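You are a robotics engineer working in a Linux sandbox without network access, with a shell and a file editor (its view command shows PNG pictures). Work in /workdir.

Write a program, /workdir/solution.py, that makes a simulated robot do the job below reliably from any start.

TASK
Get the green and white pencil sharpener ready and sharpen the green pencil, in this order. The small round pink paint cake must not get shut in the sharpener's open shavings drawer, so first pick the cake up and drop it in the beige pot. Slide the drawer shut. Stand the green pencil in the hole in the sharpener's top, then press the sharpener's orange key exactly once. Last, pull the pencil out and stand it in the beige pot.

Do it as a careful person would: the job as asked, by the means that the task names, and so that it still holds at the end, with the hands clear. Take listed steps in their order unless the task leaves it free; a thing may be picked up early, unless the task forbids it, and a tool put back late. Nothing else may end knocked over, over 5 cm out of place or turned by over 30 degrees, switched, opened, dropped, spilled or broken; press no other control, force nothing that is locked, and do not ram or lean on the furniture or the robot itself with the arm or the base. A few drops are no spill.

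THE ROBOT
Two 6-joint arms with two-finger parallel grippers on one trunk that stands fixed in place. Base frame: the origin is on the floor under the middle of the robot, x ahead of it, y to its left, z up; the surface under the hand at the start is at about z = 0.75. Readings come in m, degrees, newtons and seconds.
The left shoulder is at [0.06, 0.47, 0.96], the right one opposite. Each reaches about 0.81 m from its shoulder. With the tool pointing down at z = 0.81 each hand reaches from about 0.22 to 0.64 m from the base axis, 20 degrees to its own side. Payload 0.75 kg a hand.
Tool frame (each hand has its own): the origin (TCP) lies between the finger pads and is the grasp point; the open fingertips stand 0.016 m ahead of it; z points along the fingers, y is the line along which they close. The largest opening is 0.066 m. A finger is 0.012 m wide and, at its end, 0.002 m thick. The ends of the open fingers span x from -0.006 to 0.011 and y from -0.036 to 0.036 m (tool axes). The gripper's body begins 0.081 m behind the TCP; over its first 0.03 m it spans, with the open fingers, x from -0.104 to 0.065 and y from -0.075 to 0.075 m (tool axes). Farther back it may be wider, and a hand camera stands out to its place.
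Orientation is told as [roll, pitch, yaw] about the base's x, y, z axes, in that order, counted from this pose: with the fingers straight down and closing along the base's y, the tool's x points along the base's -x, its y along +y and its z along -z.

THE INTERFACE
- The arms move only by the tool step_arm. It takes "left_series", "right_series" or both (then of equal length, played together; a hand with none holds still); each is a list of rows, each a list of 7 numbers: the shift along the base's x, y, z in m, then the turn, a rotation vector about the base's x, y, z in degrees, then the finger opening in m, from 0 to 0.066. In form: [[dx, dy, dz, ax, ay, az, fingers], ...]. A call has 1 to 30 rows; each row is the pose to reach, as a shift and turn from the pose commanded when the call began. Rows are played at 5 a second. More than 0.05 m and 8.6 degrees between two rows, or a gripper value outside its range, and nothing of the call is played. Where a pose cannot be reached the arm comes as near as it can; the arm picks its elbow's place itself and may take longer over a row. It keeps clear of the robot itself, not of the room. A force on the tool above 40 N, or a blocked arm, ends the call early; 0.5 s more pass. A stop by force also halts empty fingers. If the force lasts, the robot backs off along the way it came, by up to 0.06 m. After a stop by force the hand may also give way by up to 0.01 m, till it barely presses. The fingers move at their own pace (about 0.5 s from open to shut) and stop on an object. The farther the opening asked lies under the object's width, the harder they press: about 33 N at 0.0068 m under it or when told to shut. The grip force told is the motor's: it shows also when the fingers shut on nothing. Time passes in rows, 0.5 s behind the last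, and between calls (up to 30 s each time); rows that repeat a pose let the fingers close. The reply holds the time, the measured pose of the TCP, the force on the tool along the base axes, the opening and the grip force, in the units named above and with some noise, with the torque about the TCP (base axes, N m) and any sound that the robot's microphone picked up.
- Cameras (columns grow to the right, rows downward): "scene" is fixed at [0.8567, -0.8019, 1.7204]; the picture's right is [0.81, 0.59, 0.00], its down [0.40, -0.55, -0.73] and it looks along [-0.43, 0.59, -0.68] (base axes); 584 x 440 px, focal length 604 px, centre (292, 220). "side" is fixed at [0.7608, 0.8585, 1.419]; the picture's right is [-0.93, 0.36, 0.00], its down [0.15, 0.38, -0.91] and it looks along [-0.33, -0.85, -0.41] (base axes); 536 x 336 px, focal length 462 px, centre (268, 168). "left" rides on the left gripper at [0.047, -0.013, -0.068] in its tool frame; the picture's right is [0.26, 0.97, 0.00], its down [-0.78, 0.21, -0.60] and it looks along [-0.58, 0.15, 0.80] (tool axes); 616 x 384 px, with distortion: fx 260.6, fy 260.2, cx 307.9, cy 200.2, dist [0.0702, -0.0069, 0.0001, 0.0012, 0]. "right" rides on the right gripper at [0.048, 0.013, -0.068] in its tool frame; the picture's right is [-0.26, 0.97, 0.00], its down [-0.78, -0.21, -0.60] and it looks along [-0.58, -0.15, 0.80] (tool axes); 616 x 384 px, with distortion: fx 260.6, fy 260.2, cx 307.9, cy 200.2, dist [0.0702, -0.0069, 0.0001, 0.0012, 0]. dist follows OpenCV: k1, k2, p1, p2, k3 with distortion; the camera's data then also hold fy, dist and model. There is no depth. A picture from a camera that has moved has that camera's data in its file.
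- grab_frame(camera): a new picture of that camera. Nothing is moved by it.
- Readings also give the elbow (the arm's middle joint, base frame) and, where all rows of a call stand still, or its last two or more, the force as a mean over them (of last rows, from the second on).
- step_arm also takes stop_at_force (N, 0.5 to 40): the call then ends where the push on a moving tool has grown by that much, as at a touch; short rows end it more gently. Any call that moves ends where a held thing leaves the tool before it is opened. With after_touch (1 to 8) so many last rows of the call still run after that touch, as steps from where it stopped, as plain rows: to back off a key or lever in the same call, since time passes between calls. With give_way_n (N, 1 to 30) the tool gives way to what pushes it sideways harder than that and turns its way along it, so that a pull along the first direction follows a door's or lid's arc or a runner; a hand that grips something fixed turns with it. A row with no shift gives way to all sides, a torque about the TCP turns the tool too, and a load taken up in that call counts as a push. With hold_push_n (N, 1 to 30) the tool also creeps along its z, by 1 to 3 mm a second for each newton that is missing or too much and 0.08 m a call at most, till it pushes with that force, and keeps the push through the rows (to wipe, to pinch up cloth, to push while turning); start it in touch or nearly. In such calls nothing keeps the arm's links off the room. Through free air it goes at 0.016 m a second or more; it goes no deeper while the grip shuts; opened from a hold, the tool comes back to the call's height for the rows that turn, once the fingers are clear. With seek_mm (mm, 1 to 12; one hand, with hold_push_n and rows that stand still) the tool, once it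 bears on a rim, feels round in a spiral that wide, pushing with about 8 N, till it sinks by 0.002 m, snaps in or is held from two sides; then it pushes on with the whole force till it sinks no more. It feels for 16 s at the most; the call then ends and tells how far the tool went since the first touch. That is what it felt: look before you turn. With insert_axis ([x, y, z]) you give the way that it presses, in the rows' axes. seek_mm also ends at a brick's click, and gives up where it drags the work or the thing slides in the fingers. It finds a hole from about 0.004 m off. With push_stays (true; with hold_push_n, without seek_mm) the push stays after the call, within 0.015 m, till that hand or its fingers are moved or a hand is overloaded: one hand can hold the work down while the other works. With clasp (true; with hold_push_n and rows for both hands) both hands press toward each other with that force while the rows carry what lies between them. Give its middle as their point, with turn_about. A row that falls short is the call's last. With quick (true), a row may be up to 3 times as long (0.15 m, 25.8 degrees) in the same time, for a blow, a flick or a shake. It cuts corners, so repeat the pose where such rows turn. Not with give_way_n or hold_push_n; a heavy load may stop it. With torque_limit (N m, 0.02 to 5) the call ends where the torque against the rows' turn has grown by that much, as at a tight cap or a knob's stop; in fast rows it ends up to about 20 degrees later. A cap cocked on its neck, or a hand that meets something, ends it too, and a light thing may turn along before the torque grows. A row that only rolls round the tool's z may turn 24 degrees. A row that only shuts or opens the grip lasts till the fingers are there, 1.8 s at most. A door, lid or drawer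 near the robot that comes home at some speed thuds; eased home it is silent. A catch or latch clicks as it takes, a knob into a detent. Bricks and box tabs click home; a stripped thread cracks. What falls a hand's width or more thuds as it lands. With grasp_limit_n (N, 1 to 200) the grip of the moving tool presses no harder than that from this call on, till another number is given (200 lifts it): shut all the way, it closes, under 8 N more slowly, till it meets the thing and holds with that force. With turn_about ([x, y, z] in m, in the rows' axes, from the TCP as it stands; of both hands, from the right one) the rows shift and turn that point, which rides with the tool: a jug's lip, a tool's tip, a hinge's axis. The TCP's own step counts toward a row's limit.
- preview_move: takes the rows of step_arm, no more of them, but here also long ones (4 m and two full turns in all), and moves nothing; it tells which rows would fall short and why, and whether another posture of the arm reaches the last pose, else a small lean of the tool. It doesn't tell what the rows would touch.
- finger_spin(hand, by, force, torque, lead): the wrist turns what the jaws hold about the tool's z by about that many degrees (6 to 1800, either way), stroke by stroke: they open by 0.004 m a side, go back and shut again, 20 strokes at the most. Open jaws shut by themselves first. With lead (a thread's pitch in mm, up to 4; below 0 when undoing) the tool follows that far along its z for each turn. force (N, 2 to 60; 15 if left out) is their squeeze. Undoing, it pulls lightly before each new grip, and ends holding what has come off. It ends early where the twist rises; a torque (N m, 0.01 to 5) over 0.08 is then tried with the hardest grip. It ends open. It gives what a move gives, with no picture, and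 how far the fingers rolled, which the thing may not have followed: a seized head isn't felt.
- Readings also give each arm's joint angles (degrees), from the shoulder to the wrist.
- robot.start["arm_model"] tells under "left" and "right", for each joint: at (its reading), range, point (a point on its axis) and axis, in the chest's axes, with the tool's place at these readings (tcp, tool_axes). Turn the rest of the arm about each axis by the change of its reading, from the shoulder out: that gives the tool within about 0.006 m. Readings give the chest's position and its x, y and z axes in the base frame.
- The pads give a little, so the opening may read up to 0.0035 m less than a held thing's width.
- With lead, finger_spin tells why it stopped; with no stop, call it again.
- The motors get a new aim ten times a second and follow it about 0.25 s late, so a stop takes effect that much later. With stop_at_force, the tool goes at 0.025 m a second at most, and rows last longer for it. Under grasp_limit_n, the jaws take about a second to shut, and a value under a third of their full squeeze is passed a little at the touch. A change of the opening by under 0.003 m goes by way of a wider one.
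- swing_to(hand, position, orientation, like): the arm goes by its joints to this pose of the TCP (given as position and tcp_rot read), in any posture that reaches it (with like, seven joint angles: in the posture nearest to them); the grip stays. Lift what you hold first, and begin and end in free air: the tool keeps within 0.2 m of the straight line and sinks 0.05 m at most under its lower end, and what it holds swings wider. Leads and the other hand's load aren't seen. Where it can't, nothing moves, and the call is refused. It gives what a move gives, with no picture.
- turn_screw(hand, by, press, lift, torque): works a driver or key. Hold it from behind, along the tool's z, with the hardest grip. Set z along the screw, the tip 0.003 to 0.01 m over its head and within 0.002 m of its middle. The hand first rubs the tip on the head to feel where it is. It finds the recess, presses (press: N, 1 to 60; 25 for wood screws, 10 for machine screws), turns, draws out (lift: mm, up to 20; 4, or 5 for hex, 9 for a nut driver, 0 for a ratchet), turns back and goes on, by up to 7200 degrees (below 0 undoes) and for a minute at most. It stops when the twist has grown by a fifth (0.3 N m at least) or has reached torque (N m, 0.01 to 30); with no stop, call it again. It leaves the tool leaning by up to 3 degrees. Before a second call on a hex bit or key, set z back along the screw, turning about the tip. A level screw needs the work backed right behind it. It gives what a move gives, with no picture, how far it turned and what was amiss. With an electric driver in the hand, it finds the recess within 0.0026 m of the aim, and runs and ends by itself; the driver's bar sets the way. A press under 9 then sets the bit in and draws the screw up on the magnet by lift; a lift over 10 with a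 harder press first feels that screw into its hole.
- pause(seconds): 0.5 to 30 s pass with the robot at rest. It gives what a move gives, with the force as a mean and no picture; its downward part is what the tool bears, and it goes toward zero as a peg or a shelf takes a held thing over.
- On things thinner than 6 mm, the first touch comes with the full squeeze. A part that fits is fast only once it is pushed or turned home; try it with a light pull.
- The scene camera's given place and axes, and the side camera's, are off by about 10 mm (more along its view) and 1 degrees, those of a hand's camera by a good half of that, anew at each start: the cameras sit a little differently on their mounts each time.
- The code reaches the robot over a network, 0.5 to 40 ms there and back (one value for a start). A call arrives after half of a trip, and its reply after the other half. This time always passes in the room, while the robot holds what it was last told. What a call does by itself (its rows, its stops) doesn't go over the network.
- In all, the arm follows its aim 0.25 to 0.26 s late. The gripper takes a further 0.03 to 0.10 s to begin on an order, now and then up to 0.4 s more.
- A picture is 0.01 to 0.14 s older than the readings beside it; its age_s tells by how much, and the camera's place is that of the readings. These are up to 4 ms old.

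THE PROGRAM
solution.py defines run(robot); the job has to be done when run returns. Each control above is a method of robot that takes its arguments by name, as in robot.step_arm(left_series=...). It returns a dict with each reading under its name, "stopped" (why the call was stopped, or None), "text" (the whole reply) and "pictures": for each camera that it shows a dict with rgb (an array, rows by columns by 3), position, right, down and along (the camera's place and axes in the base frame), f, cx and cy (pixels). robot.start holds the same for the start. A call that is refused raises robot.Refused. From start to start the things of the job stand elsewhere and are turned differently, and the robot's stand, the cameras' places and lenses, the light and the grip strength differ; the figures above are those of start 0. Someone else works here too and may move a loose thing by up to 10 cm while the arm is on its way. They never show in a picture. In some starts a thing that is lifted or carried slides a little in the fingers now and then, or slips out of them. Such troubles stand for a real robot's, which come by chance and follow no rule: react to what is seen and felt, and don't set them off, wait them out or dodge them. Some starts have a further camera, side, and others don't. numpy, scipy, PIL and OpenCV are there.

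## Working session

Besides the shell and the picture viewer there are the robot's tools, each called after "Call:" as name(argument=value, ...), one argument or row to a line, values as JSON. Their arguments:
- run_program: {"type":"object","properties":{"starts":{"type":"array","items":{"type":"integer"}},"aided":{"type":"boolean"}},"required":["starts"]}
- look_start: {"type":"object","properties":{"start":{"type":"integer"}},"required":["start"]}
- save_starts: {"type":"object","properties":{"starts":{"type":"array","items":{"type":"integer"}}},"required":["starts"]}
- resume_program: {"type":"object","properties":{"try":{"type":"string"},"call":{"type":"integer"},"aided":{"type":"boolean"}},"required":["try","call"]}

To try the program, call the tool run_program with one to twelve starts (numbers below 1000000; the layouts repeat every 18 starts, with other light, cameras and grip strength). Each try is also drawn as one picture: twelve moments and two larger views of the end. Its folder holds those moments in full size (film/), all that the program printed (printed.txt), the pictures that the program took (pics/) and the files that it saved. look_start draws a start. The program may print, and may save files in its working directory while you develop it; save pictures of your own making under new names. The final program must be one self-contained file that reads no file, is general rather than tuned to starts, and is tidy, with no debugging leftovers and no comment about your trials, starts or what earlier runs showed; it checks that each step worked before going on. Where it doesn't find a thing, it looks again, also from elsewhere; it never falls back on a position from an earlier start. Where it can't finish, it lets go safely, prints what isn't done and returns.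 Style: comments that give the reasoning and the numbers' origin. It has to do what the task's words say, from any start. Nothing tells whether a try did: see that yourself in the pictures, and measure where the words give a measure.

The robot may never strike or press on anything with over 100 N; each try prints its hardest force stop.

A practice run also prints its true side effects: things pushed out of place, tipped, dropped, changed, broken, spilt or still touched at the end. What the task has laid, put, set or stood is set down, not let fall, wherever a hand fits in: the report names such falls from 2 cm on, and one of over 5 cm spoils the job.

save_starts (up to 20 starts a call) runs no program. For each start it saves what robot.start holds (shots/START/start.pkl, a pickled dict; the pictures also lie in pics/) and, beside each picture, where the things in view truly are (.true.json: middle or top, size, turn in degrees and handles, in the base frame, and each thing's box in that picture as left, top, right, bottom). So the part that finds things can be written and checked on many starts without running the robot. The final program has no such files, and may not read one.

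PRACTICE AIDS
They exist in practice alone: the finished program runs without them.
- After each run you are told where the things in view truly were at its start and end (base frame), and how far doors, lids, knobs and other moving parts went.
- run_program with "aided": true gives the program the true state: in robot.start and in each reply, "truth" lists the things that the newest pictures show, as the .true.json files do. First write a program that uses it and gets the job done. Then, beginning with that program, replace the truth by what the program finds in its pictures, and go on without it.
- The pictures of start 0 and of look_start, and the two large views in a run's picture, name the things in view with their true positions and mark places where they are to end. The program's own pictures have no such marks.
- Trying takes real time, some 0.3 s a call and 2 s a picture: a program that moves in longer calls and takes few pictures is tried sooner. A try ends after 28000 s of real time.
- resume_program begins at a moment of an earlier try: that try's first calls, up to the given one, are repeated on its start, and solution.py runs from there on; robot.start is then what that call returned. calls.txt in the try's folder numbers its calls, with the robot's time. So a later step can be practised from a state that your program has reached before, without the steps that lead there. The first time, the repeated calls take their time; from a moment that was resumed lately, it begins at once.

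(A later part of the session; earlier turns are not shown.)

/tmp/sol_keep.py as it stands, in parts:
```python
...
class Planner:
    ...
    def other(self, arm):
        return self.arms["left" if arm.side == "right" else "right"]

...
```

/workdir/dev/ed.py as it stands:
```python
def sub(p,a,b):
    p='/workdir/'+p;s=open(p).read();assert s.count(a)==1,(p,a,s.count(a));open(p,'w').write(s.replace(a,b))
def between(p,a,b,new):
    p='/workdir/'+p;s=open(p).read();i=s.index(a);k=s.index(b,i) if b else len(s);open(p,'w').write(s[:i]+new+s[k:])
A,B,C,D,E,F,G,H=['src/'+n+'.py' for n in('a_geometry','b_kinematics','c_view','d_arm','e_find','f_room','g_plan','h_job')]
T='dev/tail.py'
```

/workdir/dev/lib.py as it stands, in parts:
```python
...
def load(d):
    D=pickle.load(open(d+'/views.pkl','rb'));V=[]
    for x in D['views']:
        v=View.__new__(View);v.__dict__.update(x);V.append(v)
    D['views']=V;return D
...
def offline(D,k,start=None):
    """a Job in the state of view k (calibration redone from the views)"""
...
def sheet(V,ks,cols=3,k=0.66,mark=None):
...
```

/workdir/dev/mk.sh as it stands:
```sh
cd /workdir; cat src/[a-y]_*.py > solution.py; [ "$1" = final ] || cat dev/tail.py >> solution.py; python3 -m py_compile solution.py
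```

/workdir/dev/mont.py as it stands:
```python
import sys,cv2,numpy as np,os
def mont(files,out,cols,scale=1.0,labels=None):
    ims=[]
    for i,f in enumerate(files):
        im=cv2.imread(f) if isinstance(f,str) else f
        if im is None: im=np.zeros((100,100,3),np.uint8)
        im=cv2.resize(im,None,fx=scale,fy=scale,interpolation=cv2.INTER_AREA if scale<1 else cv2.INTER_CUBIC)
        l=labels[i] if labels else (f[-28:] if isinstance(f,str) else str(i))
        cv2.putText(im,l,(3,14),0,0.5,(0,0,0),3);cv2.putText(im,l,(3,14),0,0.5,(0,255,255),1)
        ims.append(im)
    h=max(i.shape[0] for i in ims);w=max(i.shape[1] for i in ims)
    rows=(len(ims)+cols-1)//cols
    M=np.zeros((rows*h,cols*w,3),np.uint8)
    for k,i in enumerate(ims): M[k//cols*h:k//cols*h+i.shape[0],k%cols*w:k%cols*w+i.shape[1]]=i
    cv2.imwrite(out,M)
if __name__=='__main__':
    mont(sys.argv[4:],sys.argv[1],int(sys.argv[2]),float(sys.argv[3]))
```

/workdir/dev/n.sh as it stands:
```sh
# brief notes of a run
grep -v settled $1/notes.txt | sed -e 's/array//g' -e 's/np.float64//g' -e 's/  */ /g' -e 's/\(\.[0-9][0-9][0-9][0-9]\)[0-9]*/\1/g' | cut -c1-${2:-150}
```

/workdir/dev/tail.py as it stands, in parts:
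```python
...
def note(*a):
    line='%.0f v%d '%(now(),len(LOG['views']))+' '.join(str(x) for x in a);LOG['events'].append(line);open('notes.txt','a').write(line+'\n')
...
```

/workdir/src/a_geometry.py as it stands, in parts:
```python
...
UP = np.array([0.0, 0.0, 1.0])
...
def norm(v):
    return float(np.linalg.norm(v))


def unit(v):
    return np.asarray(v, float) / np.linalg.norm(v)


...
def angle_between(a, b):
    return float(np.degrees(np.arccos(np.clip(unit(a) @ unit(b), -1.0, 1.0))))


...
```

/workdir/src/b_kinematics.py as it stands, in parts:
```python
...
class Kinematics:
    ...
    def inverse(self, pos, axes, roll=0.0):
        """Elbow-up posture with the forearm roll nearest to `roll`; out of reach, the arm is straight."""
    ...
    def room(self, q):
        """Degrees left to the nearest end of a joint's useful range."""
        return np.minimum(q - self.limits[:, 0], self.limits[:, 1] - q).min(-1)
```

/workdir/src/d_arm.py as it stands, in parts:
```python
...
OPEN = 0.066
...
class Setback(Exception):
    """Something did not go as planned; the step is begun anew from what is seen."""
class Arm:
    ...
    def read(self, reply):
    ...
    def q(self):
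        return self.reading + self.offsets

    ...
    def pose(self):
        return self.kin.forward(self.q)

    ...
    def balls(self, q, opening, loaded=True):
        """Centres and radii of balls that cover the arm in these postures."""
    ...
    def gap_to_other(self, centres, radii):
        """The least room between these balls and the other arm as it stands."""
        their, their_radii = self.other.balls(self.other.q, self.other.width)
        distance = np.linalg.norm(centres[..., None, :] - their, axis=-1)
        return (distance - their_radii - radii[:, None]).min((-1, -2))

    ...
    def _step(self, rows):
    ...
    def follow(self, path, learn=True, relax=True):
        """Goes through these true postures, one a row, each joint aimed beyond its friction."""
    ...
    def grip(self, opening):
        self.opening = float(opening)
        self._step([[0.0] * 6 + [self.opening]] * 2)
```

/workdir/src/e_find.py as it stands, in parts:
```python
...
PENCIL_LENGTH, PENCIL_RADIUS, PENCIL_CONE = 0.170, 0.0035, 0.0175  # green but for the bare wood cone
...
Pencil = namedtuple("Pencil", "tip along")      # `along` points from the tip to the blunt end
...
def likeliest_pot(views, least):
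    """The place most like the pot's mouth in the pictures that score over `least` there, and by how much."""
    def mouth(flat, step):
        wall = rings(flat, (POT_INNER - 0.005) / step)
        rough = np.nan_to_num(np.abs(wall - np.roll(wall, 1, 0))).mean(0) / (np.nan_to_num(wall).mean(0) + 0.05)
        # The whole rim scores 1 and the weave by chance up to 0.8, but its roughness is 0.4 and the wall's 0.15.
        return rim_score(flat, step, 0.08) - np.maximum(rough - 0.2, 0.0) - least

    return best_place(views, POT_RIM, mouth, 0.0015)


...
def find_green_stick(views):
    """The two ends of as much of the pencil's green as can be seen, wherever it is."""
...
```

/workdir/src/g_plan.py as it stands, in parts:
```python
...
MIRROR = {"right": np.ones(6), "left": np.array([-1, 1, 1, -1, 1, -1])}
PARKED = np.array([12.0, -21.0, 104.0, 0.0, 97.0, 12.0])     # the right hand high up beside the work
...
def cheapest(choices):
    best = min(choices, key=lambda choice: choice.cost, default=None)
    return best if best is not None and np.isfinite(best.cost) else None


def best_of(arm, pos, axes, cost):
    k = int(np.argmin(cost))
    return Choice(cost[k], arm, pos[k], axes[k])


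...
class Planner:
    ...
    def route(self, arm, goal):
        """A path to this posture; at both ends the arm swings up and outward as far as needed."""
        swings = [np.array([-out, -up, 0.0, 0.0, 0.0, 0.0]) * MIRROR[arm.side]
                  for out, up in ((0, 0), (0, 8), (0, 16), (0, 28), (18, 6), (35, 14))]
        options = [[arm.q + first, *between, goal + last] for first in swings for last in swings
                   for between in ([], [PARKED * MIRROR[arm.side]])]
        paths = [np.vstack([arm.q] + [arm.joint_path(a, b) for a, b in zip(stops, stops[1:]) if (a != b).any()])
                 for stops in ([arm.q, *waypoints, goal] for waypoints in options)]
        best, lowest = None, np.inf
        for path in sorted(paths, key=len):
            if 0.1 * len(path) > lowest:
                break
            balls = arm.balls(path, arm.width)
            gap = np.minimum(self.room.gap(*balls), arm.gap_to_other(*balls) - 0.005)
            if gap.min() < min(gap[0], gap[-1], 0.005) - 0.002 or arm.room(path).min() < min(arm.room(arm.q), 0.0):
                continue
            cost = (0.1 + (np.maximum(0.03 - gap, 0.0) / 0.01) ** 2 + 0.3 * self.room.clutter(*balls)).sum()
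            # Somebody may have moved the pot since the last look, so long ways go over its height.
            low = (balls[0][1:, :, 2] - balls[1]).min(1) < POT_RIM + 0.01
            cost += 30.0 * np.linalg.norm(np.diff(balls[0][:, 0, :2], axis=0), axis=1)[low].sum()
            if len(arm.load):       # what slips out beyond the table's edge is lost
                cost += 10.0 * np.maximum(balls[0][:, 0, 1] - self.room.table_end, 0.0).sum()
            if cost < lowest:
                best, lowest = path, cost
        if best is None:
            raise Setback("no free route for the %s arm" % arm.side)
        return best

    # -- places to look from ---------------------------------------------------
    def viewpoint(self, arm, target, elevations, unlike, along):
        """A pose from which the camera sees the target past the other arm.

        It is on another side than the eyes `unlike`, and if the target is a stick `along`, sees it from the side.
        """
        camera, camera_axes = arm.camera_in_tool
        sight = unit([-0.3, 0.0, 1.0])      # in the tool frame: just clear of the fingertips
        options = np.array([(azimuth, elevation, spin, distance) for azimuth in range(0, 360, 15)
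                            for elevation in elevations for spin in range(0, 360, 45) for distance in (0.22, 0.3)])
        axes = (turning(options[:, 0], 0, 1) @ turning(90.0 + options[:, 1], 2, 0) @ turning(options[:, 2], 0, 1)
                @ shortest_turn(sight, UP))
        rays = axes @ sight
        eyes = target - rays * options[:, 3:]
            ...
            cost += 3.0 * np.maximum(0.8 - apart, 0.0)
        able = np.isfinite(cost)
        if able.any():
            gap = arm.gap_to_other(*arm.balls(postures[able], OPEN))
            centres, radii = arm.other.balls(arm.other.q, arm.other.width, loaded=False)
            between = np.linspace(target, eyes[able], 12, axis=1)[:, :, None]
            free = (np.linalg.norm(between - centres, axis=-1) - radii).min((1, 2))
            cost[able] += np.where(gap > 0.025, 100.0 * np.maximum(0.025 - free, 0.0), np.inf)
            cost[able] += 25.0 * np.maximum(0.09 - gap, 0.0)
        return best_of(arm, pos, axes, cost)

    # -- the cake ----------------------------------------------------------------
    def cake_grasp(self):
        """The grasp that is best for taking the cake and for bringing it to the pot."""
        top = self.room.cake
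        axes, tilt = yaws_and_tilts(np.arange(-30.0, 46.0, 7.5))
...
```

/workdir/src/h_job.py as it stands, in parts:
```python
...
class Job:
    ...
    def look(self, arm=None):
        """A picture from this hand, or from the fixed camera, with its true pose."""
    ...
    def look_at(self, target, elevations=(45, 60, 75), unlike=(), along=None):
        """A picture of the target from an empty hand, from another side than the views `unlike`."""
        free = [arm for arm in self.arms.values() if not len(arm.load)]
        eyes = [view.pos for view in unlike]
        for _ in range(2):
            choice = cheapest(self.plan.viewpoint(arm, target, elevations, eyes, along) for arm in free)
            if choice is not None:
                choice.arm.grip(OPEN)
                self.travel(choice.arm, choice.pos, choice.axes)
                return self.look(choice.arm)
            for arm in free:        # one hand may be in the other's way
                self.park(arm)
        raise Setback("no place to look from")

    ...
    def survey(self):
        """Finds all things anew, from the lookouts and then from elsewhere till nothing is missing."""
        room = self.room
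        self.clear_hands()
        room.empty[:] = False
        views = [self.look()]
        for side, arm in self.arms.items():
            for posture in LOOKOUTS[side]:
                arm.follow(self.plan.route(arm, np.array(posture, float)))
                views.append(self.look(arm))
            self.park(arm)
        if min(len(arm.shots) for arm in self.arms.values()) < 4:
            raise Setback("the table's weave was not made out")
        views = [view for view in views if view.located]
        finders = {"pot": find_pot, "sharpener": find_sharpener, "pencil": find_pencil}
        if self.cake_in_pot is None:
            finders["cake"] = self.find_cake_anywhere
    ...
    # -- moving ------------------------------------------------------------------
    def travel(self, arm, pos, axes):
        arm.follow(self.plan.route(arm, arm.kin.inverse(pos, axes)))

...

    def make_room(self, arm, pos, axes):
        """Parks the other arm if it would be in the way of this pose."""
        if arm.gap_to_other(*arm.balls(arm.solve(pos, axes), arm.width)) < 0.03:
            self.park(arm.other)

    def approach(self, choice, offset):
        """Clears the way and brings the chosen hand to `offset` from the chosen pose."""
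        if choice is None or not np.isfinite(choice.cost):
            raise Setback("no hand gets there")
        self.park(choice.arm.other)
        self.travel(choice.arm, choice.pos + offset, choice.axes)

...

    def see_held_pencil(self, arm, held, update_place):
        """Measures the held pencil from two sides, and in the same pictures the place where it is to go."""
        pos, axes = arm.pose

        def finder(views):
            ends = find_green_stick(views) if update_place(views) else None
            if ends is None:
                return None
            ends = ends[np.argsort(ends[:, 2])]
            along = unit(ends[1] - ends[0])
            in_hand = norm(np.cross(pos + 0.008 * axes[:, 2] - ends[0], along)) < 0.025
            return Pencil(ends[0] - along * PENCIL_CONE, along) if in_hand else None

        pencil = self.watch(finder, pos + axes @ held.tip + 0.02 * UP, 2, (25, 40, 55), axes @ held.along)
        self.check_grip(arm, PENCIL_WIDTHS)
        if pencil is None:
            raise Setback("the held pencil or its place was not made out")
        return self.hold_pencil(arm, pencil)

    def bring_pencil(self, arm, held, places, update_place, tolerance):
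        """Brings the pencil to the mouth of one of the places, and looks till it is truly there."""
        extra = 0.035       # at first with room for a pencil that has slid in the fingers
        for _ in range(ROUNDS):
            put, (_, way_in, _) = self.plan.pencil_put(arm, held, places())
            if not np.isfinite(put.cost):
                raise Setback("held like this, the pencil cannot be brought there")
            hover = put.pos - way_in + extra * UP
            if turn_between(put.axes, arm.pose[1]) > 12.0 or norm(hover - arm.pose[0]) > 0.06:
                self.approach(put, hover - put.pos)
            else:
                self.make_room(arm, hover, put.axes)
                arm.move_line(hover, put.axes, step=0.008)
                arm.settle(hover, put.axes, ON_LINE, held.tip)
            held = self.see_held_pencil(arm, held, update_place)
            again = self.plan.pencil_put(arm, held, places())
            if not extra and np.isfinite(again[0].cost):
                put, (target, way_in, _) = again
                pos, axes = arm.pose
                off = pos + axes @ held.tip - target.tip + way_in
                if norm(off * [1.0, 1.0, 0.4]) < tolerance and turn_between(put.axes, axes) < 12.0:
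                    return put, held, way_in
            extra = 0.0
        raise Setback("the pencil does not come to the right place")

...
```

```bash
cd /workdir && cat >> dev/tail.py <<'E'
# ---- injected drops, aided runs only
_tr=Job.travel;CNT=dict(n=0,done=False)
def _travel(j,arm,pos,axes):
    if 'truth' in j.robot.start and not CNT['done']:
        kind=int(round(abs(j.robot.start['left_position'][0])*1e4))%4
        held=arm if len(arm.load) else arm.other if len(arm.other.load) else None
        phase=None if held is None else 'cake' if len(held.load)==1 else 'pot' if j.key_pressed else 'hole'
        if (kind,phase,held is arm) in((0,'cake',True),(1,'hole',True),(2,'hole',False),(3,'pot',True)):
            CNT['done']=True;path=j.plan.route(arm,arm.kin.inverse(pos,axes));arm.follow(path[:len(path)//2+1],learn=False)
            note('INJECT',kind,held.pose[0]);held._step([[0.]*6+[0.066]]*3);held._step([[0.]*6+[0.]]*3);raise Setback('injected slip')
    _tr(j,arm,pos,axes)
Job.travel=_travel
E
sh dev/mk.sh; python3 - <<'E'
import pickle
for s in range(18):print(s,int(round(abs(pickle.load(open('/workdir/shots/%d/start.pkl'%s,'rb'))['left_position'][0])*1e4))%4,end=' | ')
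E
```

```text
0 1 | 1 3 | 2 2 | 3 3 | 4 0 | 5 1 | 6 0 | 7 0 | 8 1 | 9 0 | 10 2 | 11 3 | 12 0 | 13 3 | 14 0 | 15 2 | 16 3 | 17 2 | 
```

Call:
run_program(
  starts=[6,8,15,11],
  aided=true,
)

```text
start 6: the program ran to its end; ended at 669 s after 290 calls; force stops 0; side effects: none; picture: runs/019_start6/film.png
truly, at the start (base frame, m): rose paint cake middle [0.394, -0.01, 0.756], turned 64.0 degrees; brush pot middle [0.321, -0.244, 0.8], turned -52.0 degrees; shavings drawer middle [0.54, 0.028, 0.772], slid to 0.054 (shut 0.0, open 0.055); coloured pencil middle [0.398, 0.099, 0.753], turned 145.0 degrees; sharpener hole top [0.614, 0.03, 0.823], turned -89.0 degrees; sharpener key middle [0.586, 0.029, 0.867], slid to -0.0 (shut 0.0, open 0.003); rubber stamp middle [0.45, -0.31, 0.789], turned -78.0 degrees; ink pad middle [0.449, -0.215, 0.756], turned -90.0 degrees; ink pad lid middle [0.521, -0.215, 0.753], turned to 180.0 degrees (shut 0.0, open 180.0); eraser middle [0.3, 0.1, 0.756], turned -90.0 degrees; embosser lever middle [0.649, -0.09, 0.846], turned to -24.0 degrees (shut -24.0, open 1.0); dryer switch middle [0.59, -0.4, 0.805], slid to 0.0 (shut 0.0, open 0.01); craft dryer middle [0.555, -0.4, 0.776], turned 180.0 degrees; electric pencil sharpener middle [0.614, 0.03, 0.808], turned -89.0 degrees; card embosser middle [0.65, -0.09, 0.775], turned -90.0 degrees; blank watercolour card middle [0.51, -0.503, 0.75], turned -83.0 degrees
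truly, at the end (base frame, m): rose paint cake middle [0.315, -0.244, 0.762], turned 55.0 degrees; brush pot middle [0.321, -0.244, 0.8], turned -52.0 degrees; shavings drawer middle [0.594, 0.029, 0.772], slid to 0.0 (shut 0.0, open 0.055); coloured pencil middle [0.314, -0.232, 0.826], turned -51.0 degrees; sharpener hole top [0.614, 0.03, 0.823], turned -89.0 degrees; sharpener key middle [0.586, 0.029, 0.867], slid to -0.0 (shut 0.0, open 0.003); rubber stamp middle [0.45, -0.31, 0.789], turned -78.0 degrees; dryer switch middle [0.59, -0.4, 0.805], slid to 0.0 (shut 0.0, open 0.01); blank watercolour card middle [0.51, -0.503, 0.75], turned -83.0 degrees; craft dryer middle [0.555, -0.4, 0.776], turned 180.0 degrees; ink pad middle [0.449, -0.215, 0.756], turned -90.0 degrees; blank watercolour card middle [0.498, -0.625, 0.75], turned -93.0 degrees
truly, parts that move: shavings drawer slides from 0 (shut) to 55 (open) mm: 54 at the start, -0 to 54 on the way, 0 at the end; sharpener key slides from 0 (shut) to 3 (open) mm: -0 at the start, -0 to 3 on the way, -0 at the end; ink pad lid turns from 0 (shut) to 180 (open) degrees: 180 at the start, 180 to 180 on the way, 180 at the end; embosser lever turns from -24 (shut) to 1 (open) degrees: -24 at the start, -24 to -24 on the way, -24 at the end; dryer switch slides from 0 (shut) to 10 (open) mm: 0 at the start, 0 to 0 on the way, 0 at the end
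setback: injected slip
setback: it is no longer where it was
done

start 8: the program ran to its end; ended at 746 s after 316 calls; force stops 0; side effects: none; picture: runs/019_start8/film.png
truly, at the start (base frame, m): rose paint cake middle [0.407, -0.004, 0.756], turned -52.0 degrees; brush pot middle [0.317, -0.134, 0.8], turned 64.0 degrees; shavings drawer middle [0.54, -0.072, 0.772], slid to 0.054 (shut 0.0, open 0.055); coloured pencil middle [0.423, -0.223, 0.753], turned -175.0 degrees; sharpener hole top [0.614, -0.07, 0.823], turned -89.0 degrees; sharpener key middle [0.586, -0.071, 0.867], slid to -0.0 (shut 0.0, open 0.003); eraser middle [0.3, 0.0, 0.756], turned -90.0 degrees; ink pad middle [0.449, -0.315, 0.756], turned -90.0 degrees; embosser lever middle [0.649, -0.19, 0.846], turned to -24.0 degrees (shut -24.0, open 1.0); electric pencil sharpener middle [0.614, -0.07, 0.808], turned -89.0 degrees; rubber stamp middle [0.45, -0.41, 0.789], turned -78.0 degrees; ink pad lid middle [0.521, -0.315, 0.753], turned to 180.0 degrees (shut 0.0, open 180.0)
truly, at the end (base frame, m): rose paint cake middle [0.32, -0.132, 0.762], turned -52.0 degrees; brush pot middle [0.317, -0.134, 0.8], turned 64.0 degrees; shavings drawer middle [0.594, -0.071, 0.772], slid to 0.0 (shut 0.0, open 0.055); coloured pencil middle [0.331, -0.129, 0.826], turned -178.0 degrees; sharpener hole top [0.614, -0.07, 0.823], turned -89.0 degrees; sharpener key middle [0.586, -0.071, 0.867], slid to -0.0 (shut 0.0, open 0.003); rubber stamp middle [0.45, -0.41, 0.789], turned -78.0 degrees; ink pad middle [0.449, -0.315, 0.756], turned -90.0 degrees; dryer switch middle [0.59, -0.5, 0.805], slid to 0.0 (shut 0.0, open 0.01); ink pad lid middle [0.521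, -0.315, 0.753], turned to 180.0 degrees (shut 0.0, open 180.0); craft dryer middle [0.555, -0.5, 0.776], turned 180.0 degrees; blank watercolour card middle [0.51, -0.603, 0.75], turned -83.0 degrees
truly, parts that move: shavings drawer slides from 0 (shut) to 55 (open) mm: 54 at the start, -0 to 54 on the way, 0 at the end; sharpener key slides from 0 (shut) to 3 (open) mm: -0 at the start, -0 to 3 on the way, -0 at the end; embosser lever turns from -24 (shut) to 1 (open) degrees: -24 at the start, -24 to -24 on the way, -24 at the end; ink pad lid turns from 0 (shut) to 180 (open) degrees: 180 at the start, 180 to 180 on the way, 180 at the end; dryer switch slides from 0 (shut) to 10 (open) mm: 0 at the start, 0 to 0 on the way, 0 at the end
setback: injected slip
setback: no free route for the left arm
done

start 15: the program ran to its end; ended at 453 s after 201 calls; force stops 0; side effects: none; picture: runs/019_start15/film.png
truly, at the start (base frame, m): rose paint cake middle [0.449, 0.067, 0.756], turned -2.0 degrees; brush pot middle [0.3, -0.213, 0.8], turned 80.0 degrees; shavings drawer middle [0.54, -0.022, 0.772], slid to 0.054 (shut 0.0, open 0.055); coloured pencil middle [0.392, -0.062, 0.753], turned 140.0 degrees; sharpener hole top [0.614, -0.02, 0.823], turned -89.0 degrees; sharpener key middle [0.586, -0.021, 0.867], slid to -0.0 (shut 0.0, open 0.003); eraser middle [0.3, 0.05, 0.756], turned -90.0 degrees; electric pencil sharpener middle [0.614, -0.02, 0.808], turned -89.0 degrees; ink pad middle [0.449, -0.265, 0.756], turned -90.0 degrees; rubber stamp middle [0.45, -0.36, 0.789], turned -78.0 degrees; ink pad lid middle [0.521, -0.265, 0.753], turned to 180.0 degrees (shut 0.0, open 180.0); embosser lever middle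 [0.649, -0.14, 0.846], turned to -24.0 degrees (shut -24.0, open 1.0)
truly, at the end (base frame, m): rose paint cake middle [0.299, -0.219, 0.762], turned -9.0 degrees; brush pot middle [0.3, -0.213, 0.8], turned 80.0 degrees; shavings drawer middle [0.594, -0.021, 0.772], slid to 0.0 (shut 0.0, open 0.055); coloured pencil middle [0.31, -0.222, 0.826], turned 133.0 degrees; sharpener key middle [0.586, -0.021, 0.867], slid to -0.0 (shut 0.0, open 0.003); rubber stamp middle [0.45, -0.36, 0.789], turned -78.0 degrees; ink pad middle [0.449, -0.265, 0.756], turned -90.0 degrees; dryer switch middle [0.59, -0.45, 0.805], slid to 0.0 (shut 0.0, open 0.01); craft dryer middle [0.555, -0.45, 0.776], turned 180.0 degrees; blank watercolour card middle [0.51, -0.553, 0.75], turned -83.0 degrees; ink pad lid middle [0.521, -0.265, 0.753], turned to 180.0 degrees (shut 0.0, open 180.0)
truly, parts that move: shavings drawer slides from 0 (shut) to 55 (open) mm: 54 at the start, 0 to 54 on the way, 0 at the end; sharpener key slides from 0 (shut) to 3 (open) mm: -0 at the start, -0 to 3 on the way, -0 at the end; ink pad lid turns from 0 (shut) to 180 (open) degrees: 180 at the start, 180 to 180 on the way, 180 at the end; embosser lever turns from -24 (shut) to 1 (open) degrees: -24 at the start, -24 to -24 on the way, -24 at the end; dryer switch slides from 0 (shut) to 10 (open) mm: 0 at the start, 0 to 0 on the way, 0 at the end
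setback: injected slip
done

start 11: the program ran to its end; ended at 766 s after 345 calls; force stops 0; side effects: pencil on the floor; pencil was dropped, not set down; picture: runs/019_start11/film.png
truly, at the start (base frame, m): rose paint cake middle [0.467, -0.033, 0.756], turned 157.0 degrees; brush pot middle [0.316, -0.183, 0.8], turned 176.0 degrees; shavings drawer middle [0.54, 0.028, 0.772], slid to 0.054 (shut 0.0, open 0.055); coloured pencil middle [0.408, 0.041, 0.753], turned 26.0 degrees; sharpener hole top [0.614, 0.03, 0.823], turned -89.0 degrees; sharpener key middle [0.586, 0.029, 0.867], slid to -0.0 (shut 0.0, open 0.003); eraser middle [0.3, 0.1, 0.756], turned -90.0 degrees; ink pad middle [0.449, -0.215, 0.756], turned -90.0 degrees; rubber stamp middle [0.45, -0.31, 0.789], turned -78.0 degrees; ink pad lid middle [0.521, -0.215, 0.753], turned to 180.0 degrees (shut 0.0, open 180.0); embosser lever middle [0.649, -0.09, 0.846], turned to -24.0 degrees (shut -24.0, open 1.0); electric pencil sharpener middle [0.614, 0.03, 0.808], turned -89.0 degrees; card embosser middle [0.65, -0.09, 0.775], turned -90.0 degrees; dryer switch middle [0.59, -0.4, 0.805], slid to 0.0 (shut 0.0, open 0.01); craft dryer middle [0.555, -0.4, 0.776], turned 180.0 degrees
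truly, at the end (base frame, m): rose paint cake middle [0.313, -0.182, 0.762], turned 148.0 degrees; brush pot middle [0.316, -0.183, 0.8], turned 176.0 degrees; shavings drawer middle [0.594, 0.029, 0.772], slid to 0.0 (shut 0.0, open 0.055); coloured pencil middle [0.471, 0.402, 0.003], turned -101.0 degrees; sharpener hole top [0.614, 0.03, 0.823], turned -89.0 degrees; sharpener key middle [0.586, 0.029, 0.867], slid to -0.0 (shut 0.0, open 0.003); rubber stamp middle [0.45, -0.31, 0.789], turned -78.0 degrees; dryer switch middle [0.59, -0.4, 0.805], slid to 0.0 (shut 0.0, open 0.01); blank watercolour card middle [0.51, -0.503, 0.75], turned -83.0 degrees; craft dryer middle [0.555, -0.4, 0.776], turned 180.0 degrees; ink pad middle [0.449, -0.215, 0.756], turned -90.0 degrees
truly, parts that move: shavings drawer slides from 0 (shut) to 55 (open) mm: 54 at the start, -0 to 54 on the way, 0 at the end; sharpener key slides from 0 (shut) to 3 (open) mm: -0 at the start, -0 to 3 on the way, -0 at the end; ink pad lid turns from 0 (shut) to 180 (open) degrees: 180 at the start, 180 to 180 on the way, 180 at the end; embosser lever turns from -24 (shut) to 1 (open) degrees: -24 at the start, -24 to -24 on the way, -24 at the end; dryer switch slides from 0 (shut) to 10 (open) mm: 0 at the start, 0 to 0 on the way, 0 at the end
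setback: injected slip
setback: not found: pencil
setback: not found: pencil
setback: not found: pencil
not done: stand the pencil in the pot
```

```bash
cd /workdir && for s in 6 8 15 11; do echo == $s; sh dev/n.sh runs/019_start$s 400 | sed -e 's/Sharpener(hole=[^P]*//' | grep -A6 INJECT | cut -c1-190; done; sh dev/n.sh runs/019_start8 200 | grep -B4 -A2 "no free"
```

```text
== 6
118 v13 INJECT 0 [ 0.3947 -0.0331 0.9582]
121 v13 SETBACK injected slip
203 v25 survey cake [ 0.4054 -0.0164 0.7599] pot [ 0.3191 -0.2471 0.85 ] Pencil(tip=([0.3274, 0.1431, 0.7534]), along=([ 0.8201, -0.5722, 0.0004]))
203 v25 >> drop_cake
215 v25 approach ('r c0.7 t7 h40', ([ 0.4042, -0.0174, 0.7665]))
232 v26 took [ 0.1 0.2 -0.4] w 40.0
234 v26 approach ('r c0.5 t0 h29', ([ 0.3192, -0.2468, 0.8623]))
== 8
194 v20 INJECT 1 [ 0.4963 -0.093 0.9441]
198 v20 SETBACK injected slip
280 v32 survey cake None pot [ 0.3161 -0.1227 0.85 ] Pencil(tip=([ 0.3984, -0.1206, 0.7508]), along=([0.9221, 0.3194, 0.2185]))
280 v32 >> stand_pencil_in_hole
292 v32 approach ('r c0.5 t12 h19', ([ 0.5018, -0.0848, 0.7874]))
306 v33 took [-0.3 0.3 0.2] w 6.8
306 v33 held [114.5 -0.4 12.3] [-1. 0.0003 -0.0027] tip [ 0.3984 -0.1206 0.7508] hole [ 0.612 -0.0605 0.866 ]
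== 15
204 v20 INJECT 2 [ 0.5977 -0.0159 1.0248]
207 v20 SETBACK injected slip
293 v32 survey cake None pot [ 0.2966 -0.2059 0.85 ] Pencil(tip=([ 0.6104, -0.014 , 0.8249]), along=([-0.0208, -0.0423, 0.9989]))
293 v32 >> stand_pencil_in_hole
293 v32 >> press_key
293 v32 >> stand_pencil_in_hole
304 v32 approach ('r c2.0 t40 h40', ([ 0.5779, -0.0186, 0.8961]))
== 11
331 v34 INJECT 3 [0.5025 0.0573 1.0168]
334 v34 SETBACK injected slip
477 v55 SETBACK not found: pencil
617 v76 SETBACK not found: pencil
756 v97 SETBACK not found: pencil
766 v97 right [ 0.12 -0.11 0.08 0.09 -1.65 2.18] [-8.8 9.2 0.4] [12.2 2.6 -9.4 -0.1 -0.3 -0.1] 60
766 v97 left [ 0.57 -0.1 -0.11 -2.4 -1.29 3.1 ] [-8.1 12.4 -1.4] [ 6.2 -4.5 -5. -0.9 -0.2 -0.1] 25
433 v47 held [-121.8 0.7 50.5] [ 0.9402 -0.0016 -0.3406] tip [ 0.613 -0.06 0.8311] hole [ 0.6121 -0.0596 0.866 ]
436 v47 approach ('r c0.1 t52 h-56', ([ 0.3446, -0.1181, 0.8776]))
475 v50 pot True [ 0.3161 -0.1227 0.85 ]
475 v50 held [-129.8 0.9 57.5] [ 0.9288 -0.0134 -0.3703] tip [ 0.3423 -0.1235 0.8965] hole [ 0.6121 -0.0596 0.866 ]
509 v51 SETBACK no free route for the left arm
528 v51 >> lay_down
530 v51 approach ('r c0.3 t21 h134', ([ 0.4481, -0.0695, 0.7691]))
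```

```bash
cd /workdir && awk '$1>=436 && $1<=530' runs/019_start8/moves.txt | sed -e 's/  */ /g' -e 's/err.*//' | cut -c1-170; python3 - <<'E'
exec(open('/workdir/dev/lib.py').read())
D=load('runs/019_start8');V=D['views']
for k in range(47,52):print(k,V[k].cam,V[k].located,round(V[k].t),V[k].q['left'].round(0),V[k].q['right'].round(0))
j=offline(D,50);a=j.arms['left'];print(a.room(a.q),a.gap_to_other(*a.balls(a.q,OPEN)))
sheet(V,[47,48,49,50],cols=4,k=0.5)
E
```

```text
436 r n7 want [ 0.25 -3.37 -3.99 5.26 1.79 -8.83] 
441 r n17 want [11.38 -6.03 -3.07 25.59 56.7 -3.42] 
454 l n49 want [ -16.94 46.94 -2.8 88.71 -170.95 137.97] 
475 l n80 want [ -60.18 -21.01 5.31 -29.5 115.33 -260.24] 
478 r n4 want [-0.87 0.48 3.68 2.29 -3.28 3.67] 
479 r n1 want [-0.1 -0.01 -0.15 -0.21 0.34 -0.1 ] 
481 r n1 want [ 0.06 -0.1 0.15 0.05 0.04 -0.17] 
482 r n1 want [-0.06 0.15 0.1 -0.25 0.3 -0.07] 
484 r n1 want [-0.05 0.14 -0.01 -0.12 -0.14 -0.08] 
485 r n1 want [-0.01 0.14 -0.04 -0.1 0.28 -0. ] 
507 l n87 want [ 59.69 24.79 -4.97 28.06 -114.78 265.03] 
526 l n56 want [ 16.85 -51.33 2.65 -87.33 171.22 -143.05] 
530 r n3 want [ 0. -0.23 -3.41 -0.94 2.49 -2.82] 
47 left True 454 [-29.  26. 101.  89. -74. 126.] [ 62.  41.  50. -49. 111. -95.]
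48 left True 475 [ -89.    6.  106.   59.   41. -134.] [ 62.  40.  50. -49. 111. -95.]
49 scene True 475 [ -89.    6.  106.   59.   41. -134.] [ 62.  40.  50. -49. 111. -95.]
50 left True 507 [-29.  30. 101.  87. -74. 131.] [ 61.  41.  54. -46. 108. -91.]
51 scene True 553 [-12. -21. 104.  -0.  97. -12.] [ 12. -21. 104.  -0.  97.  12.]
28.843123995388623 0.07821790994660965
```

View /tmp/a.png

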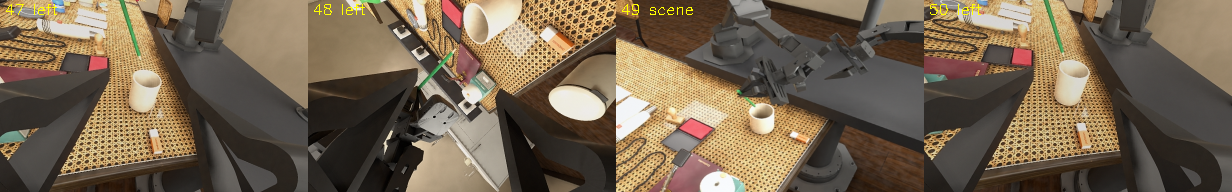

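```bash
cd /workdir && cat > dev/t31.py <<'E'
exec(open('/workdir/dev/lib.py').read())
def P(vs):
    e=find_green_stick(vs)
    if e is None:return None
    e=e[np.argsort(e[:,2])];a=unit(e[1]-e[0]);return Pencil(e[0]-a*PENCIL_CONE,a)
for d in sorted(glob.glob('runs/01[5-9]_*')):
    D=load(d);V=D['views'];ev=D['events'];o=[]
    for a,b in zip(ev,ev[1:]):
        if ' pot True' in a and ' held ' in b:
            k=int(b.split()[1][1:]);vs=V[k-3:k]
            if [v.cam=='scene' for v in vs]!=[0,0,1]:continue
            p=P(vs)
            for v in vs[:2]:
                n=[unit(np.cross(p.along,p.tip-u.pos)) for u in (v,vs[2])];ang=np.degrees(np.arccos(abs(n[0]@n[1])))
                if ang<35:continue
                q=P([v,vs[2]]);o.append('-' if q is None else '%.0f/%.0f'%(1e3*norm(q.tip-p.tip),angle_between(p.along,q.along)))
    print(d[5:],' '.join(o),end=' | ')
E
python3 dev/t31.py
```

```text
015_start36 0/0 1/0 1/0 | 015_start37 3/0 0/0 3/1 1/1 | 015_start38  | 015_start40 1/0 2/0 | 016_start41 2/1 1/1 1/0 2/0 | 017_start42 1/0 2/0 2/0 | 017_start44 3/1 2/1 2/0 2/0 | 017_start45 0/0 1/0 | 017_start47 1/0 | 017_start49 - 1/0 - - - - | 018_start50 2/0 0/1 1/5 - | 018_start51 1/0 1/0 | 018_start52 - - - - | 018_start53 - - | 018_start67 1/0 0/0 0/0 0/0 | 019_start11  | 019_start15 2/0 1/0 | 019_start6 2/0 0/0 2/0 | 019_start8 1/0 1/0 1/0 | 
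```

```bash
cd /workdir && python3 - <<'E'
exec(open('/workdir/dev/ed.py').read())
sub(G,'''        if best is None:
            raise Setback("no free route for the %s arm" % arm.side)
        return best
''','''        return best
''')
sub(G,'"""A path to this posture; at both ends the arm swings up and outward as far as needed."""','"""A path to this posture, or None; at both ends the arm swings up and outward as far as needed."""')
sub(G,'''    def viewpoint(self, arm, target, elevations, unlike, along):
        """A pose from which the camera sees the target past the other arm.

        It is on another side than the eyes `unlike`, and if the target is a stick `along`, sees it from the side.
''','''    def viewpoints(self, arm, target, elevations, unlike, along):
        """A few unlike poses from which the camera sees the target past the other arm.

        They are on another side than the eyes `unlike`, and see a target that is a stick `along` from its side.
''')
sub(G,'''            cost[able] += 25.0 * np.maximum(0.09 - gap, 0.0)
        return best_of(arm, pos, axes, cost)
''','''            cost[able] += 25.0 * np.maximum(0.09 - gap, 0.0)
        choices = []
        while len(choices) < 4 and np.isfinite(cost).any():
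            choices.append(best_of(arm, pos, axes, cost))
            cost[np.abs(postures - postures[cost.argmin()]).max(1) < 30.0] = np.inf
        return choices
''')
between(H,'            choice = cheapest(self.plan.viewpoint','            for arm in free:   ','''            choices = [choice for arm in free for choice in self.plan.viewpoints(arm, target, elevations, eyes, along)]
            for _, arm, pos, axes in sorted(choices, key=lambda choice: choice.cost):
                arm.grip(OPEN)
                path = self.plan.route(arm, arm.kin.inverse(pos, axes))
                if path is not None:
                    arm.follow(path)
                    return self.look(arm)
''')
between(H,'    def travel(self','    def make_room','''    def travel(self, arm, posture):
        path = self.plan.route(arm, np.asarray(posture, float))
        if path is None:
            raise Setback("no free route for the %s arm" % arm.side)
        arm.follow(path)

    def park(self, arm):
        goal = PARKED * MIRROR[arm.side]
        if np.abs(arm.q - goal).max() > 10.0:
            self.travel(arm, goal)

''')
sub(H,'arm.follow(self.plan.route(arm, np.array(posture, float)))','self.travel(arm, posture)')
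sub(H,'self.travel(choice.arm, choice.pos + offset, choice.axes)','self.travel(choice.arm, choice.arm.kin.inverse(choice.pos + offset, choice.axes))')
sub(H,'''    def see_held_pencil(self, arm, held, update_place):
        """Measures the held pencil from two sides, and in the same pictures the place where it is to go."""''','''    def see_held_pencil(self, arm, held, update_place, least):
        """Measures the held pencil, and in the same pictures the place where it is to go."""''')
sub(H,'+ 0.02 * UP, 2, (25, 40, 55)','+ 0.02 * UP, least, (25, 40, 55)')
sub(H,'''        extra = 0.035 ''','''        # The fixed camera and one hand's picture are good to 3 mm; for less it takes two of the hand's.
        least = 1 if tolerance > 0.003 else 2
        extra = 0.035 ''')
sub(H,'held = self.see_held_pencil(arm, held, update_place)','held = self.see_held_pencil(arm, held, update_place, least)')
sub(T,'def _travel(j,arm,pos,axes):','def _travel(j,arm,goal):')
sub(T,'j.plan.route(arm,arm.kin.inverse(pos,axes))','j.plan.route(arm,goal)')
sub(T,'_tr(j,arm,pos,axes)','_tr(j,arm,goal)')
E
sh dev/mk.sh; grep -n "travel(\|route(" src/h_job.py
```

```text
63:                path = self.plan.route(arm, arm.kin.inverse(pos, axes))
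91:                self.travel(arm, posture)
123:    def travel(self, arm, posture):
124:        path = self.plan.route(arm, np.asarray(posture, float))
132:            self.travel(arm, goal)
144:        self.travel(choice.arm, choice.arm.kin.inverse(choice.pos + offset, choice.axes))
```

Call:
run_program(
  starts=[62],
)

```text
start 62: the program ran to its end; ended at 388 s after 184 calls; force stops 0; side effects: none; picture: runs/020_start62/film.png
truly, at the start (base frame, m): rose paint cake middle [0.407, -0.004, 0.756], turned -52.0 degrees; brush pot middle [0.317, -0.134, 0.8], turned 64.0 degrees; shavings drawer middle [0.54, -0.072, 0.772], slid to 0.054 (shut 0.0, open 0.055); coloured pencil middle [0.423, -0.223, 0.753], turned -174.0 degrees; sharpener hole top [0.614, -0.07, 0.823], turned -89.0 degrees; sharpener key middle [0.586, -0.071, 0.867], slid to -0.0 (shut 0.0, open 0.003); eraser middle [0.3, 0.0, 0.756], turned -90.0 degrees; electric pencil sharpener middle [0.614, -0.07, 0.808], turned -89.0 degrees; ink pad middle [0.449, -0.315, 0.756], turned -90.0 degrees; rubber stamp middle [0.45, -0.41, 0.789], turned -78.0 degrees; embosser lever middle [0.649, -0.19, 0.846], turned to -24.0 degrees (shut -24.0, open 1.0); ink pad lid middle [0.521, -0.315, 0.753], turned to 180.0 degrees (shut 0.0, open 180.0)
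truly, at the end (base frame, m): rose paint cake middle [0.323, -0.131, 0.762], turned -49.0 degrees; brush pot middle [0.317, -0.134, 0.8], turned 64.0 degrees; shavings drawer middle [0.595, -0.071, 0.772], slid to 0.0 (shut 0.0, open 0.055); coloured pencil middle [0.319, -0.12, 0.826], turned -92.0 degrees; sharpener hole top [0.614, -0.07, 0.823], turned -89.0 degrees; sharpener key middle [0.586, -0.071, 0.867], slid to -0.0 (shut 0.0, open 0.003); rubber stamp middle [0.45, -0.41, 0.789], turned -78.0 degrees; ink pad middle [0.449, -0.315, 0.756], turned -90.0 degrees; dryer switch middle [0.59, -0.5, 0.805], slid to 0.0 (shut 0.0, open 0.01); ink pad lid middle [0.521, -0.315, 0.753], turned to 180.0 degrees (shut 0.0, open 180.0); craft dryer middle [0.555, -0.5, 0.776], turned 180.0 degrees; blank watercolour card middle [0.51, -0.603, 0.75], turned -83.0 degrees
truly, parts that move: shavings drawer slides from 0 (shut) to 55 (open) mm: 54 at the start, -0 to 54 on the way, 0 at the end; sharpener key slides from 0 (shut) to 3 (open) mm: -0 at the start, -0 to 3 on the way, -0 at the end; embosser lever turns from -24 (shut) to 1 (open) degrees: -24 at the start, -24 to -24 on the way, -24 at the end; ink pad lid turns from 0 (shut) to 180 (open) degrees: 180 at the start, 180 to 180 on the way, 180 at the end; dryer switch slides from 0 (shut) to 10 (open) mm: 0 at the start, 0 to 0 on the way, 0 at the end
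done
```

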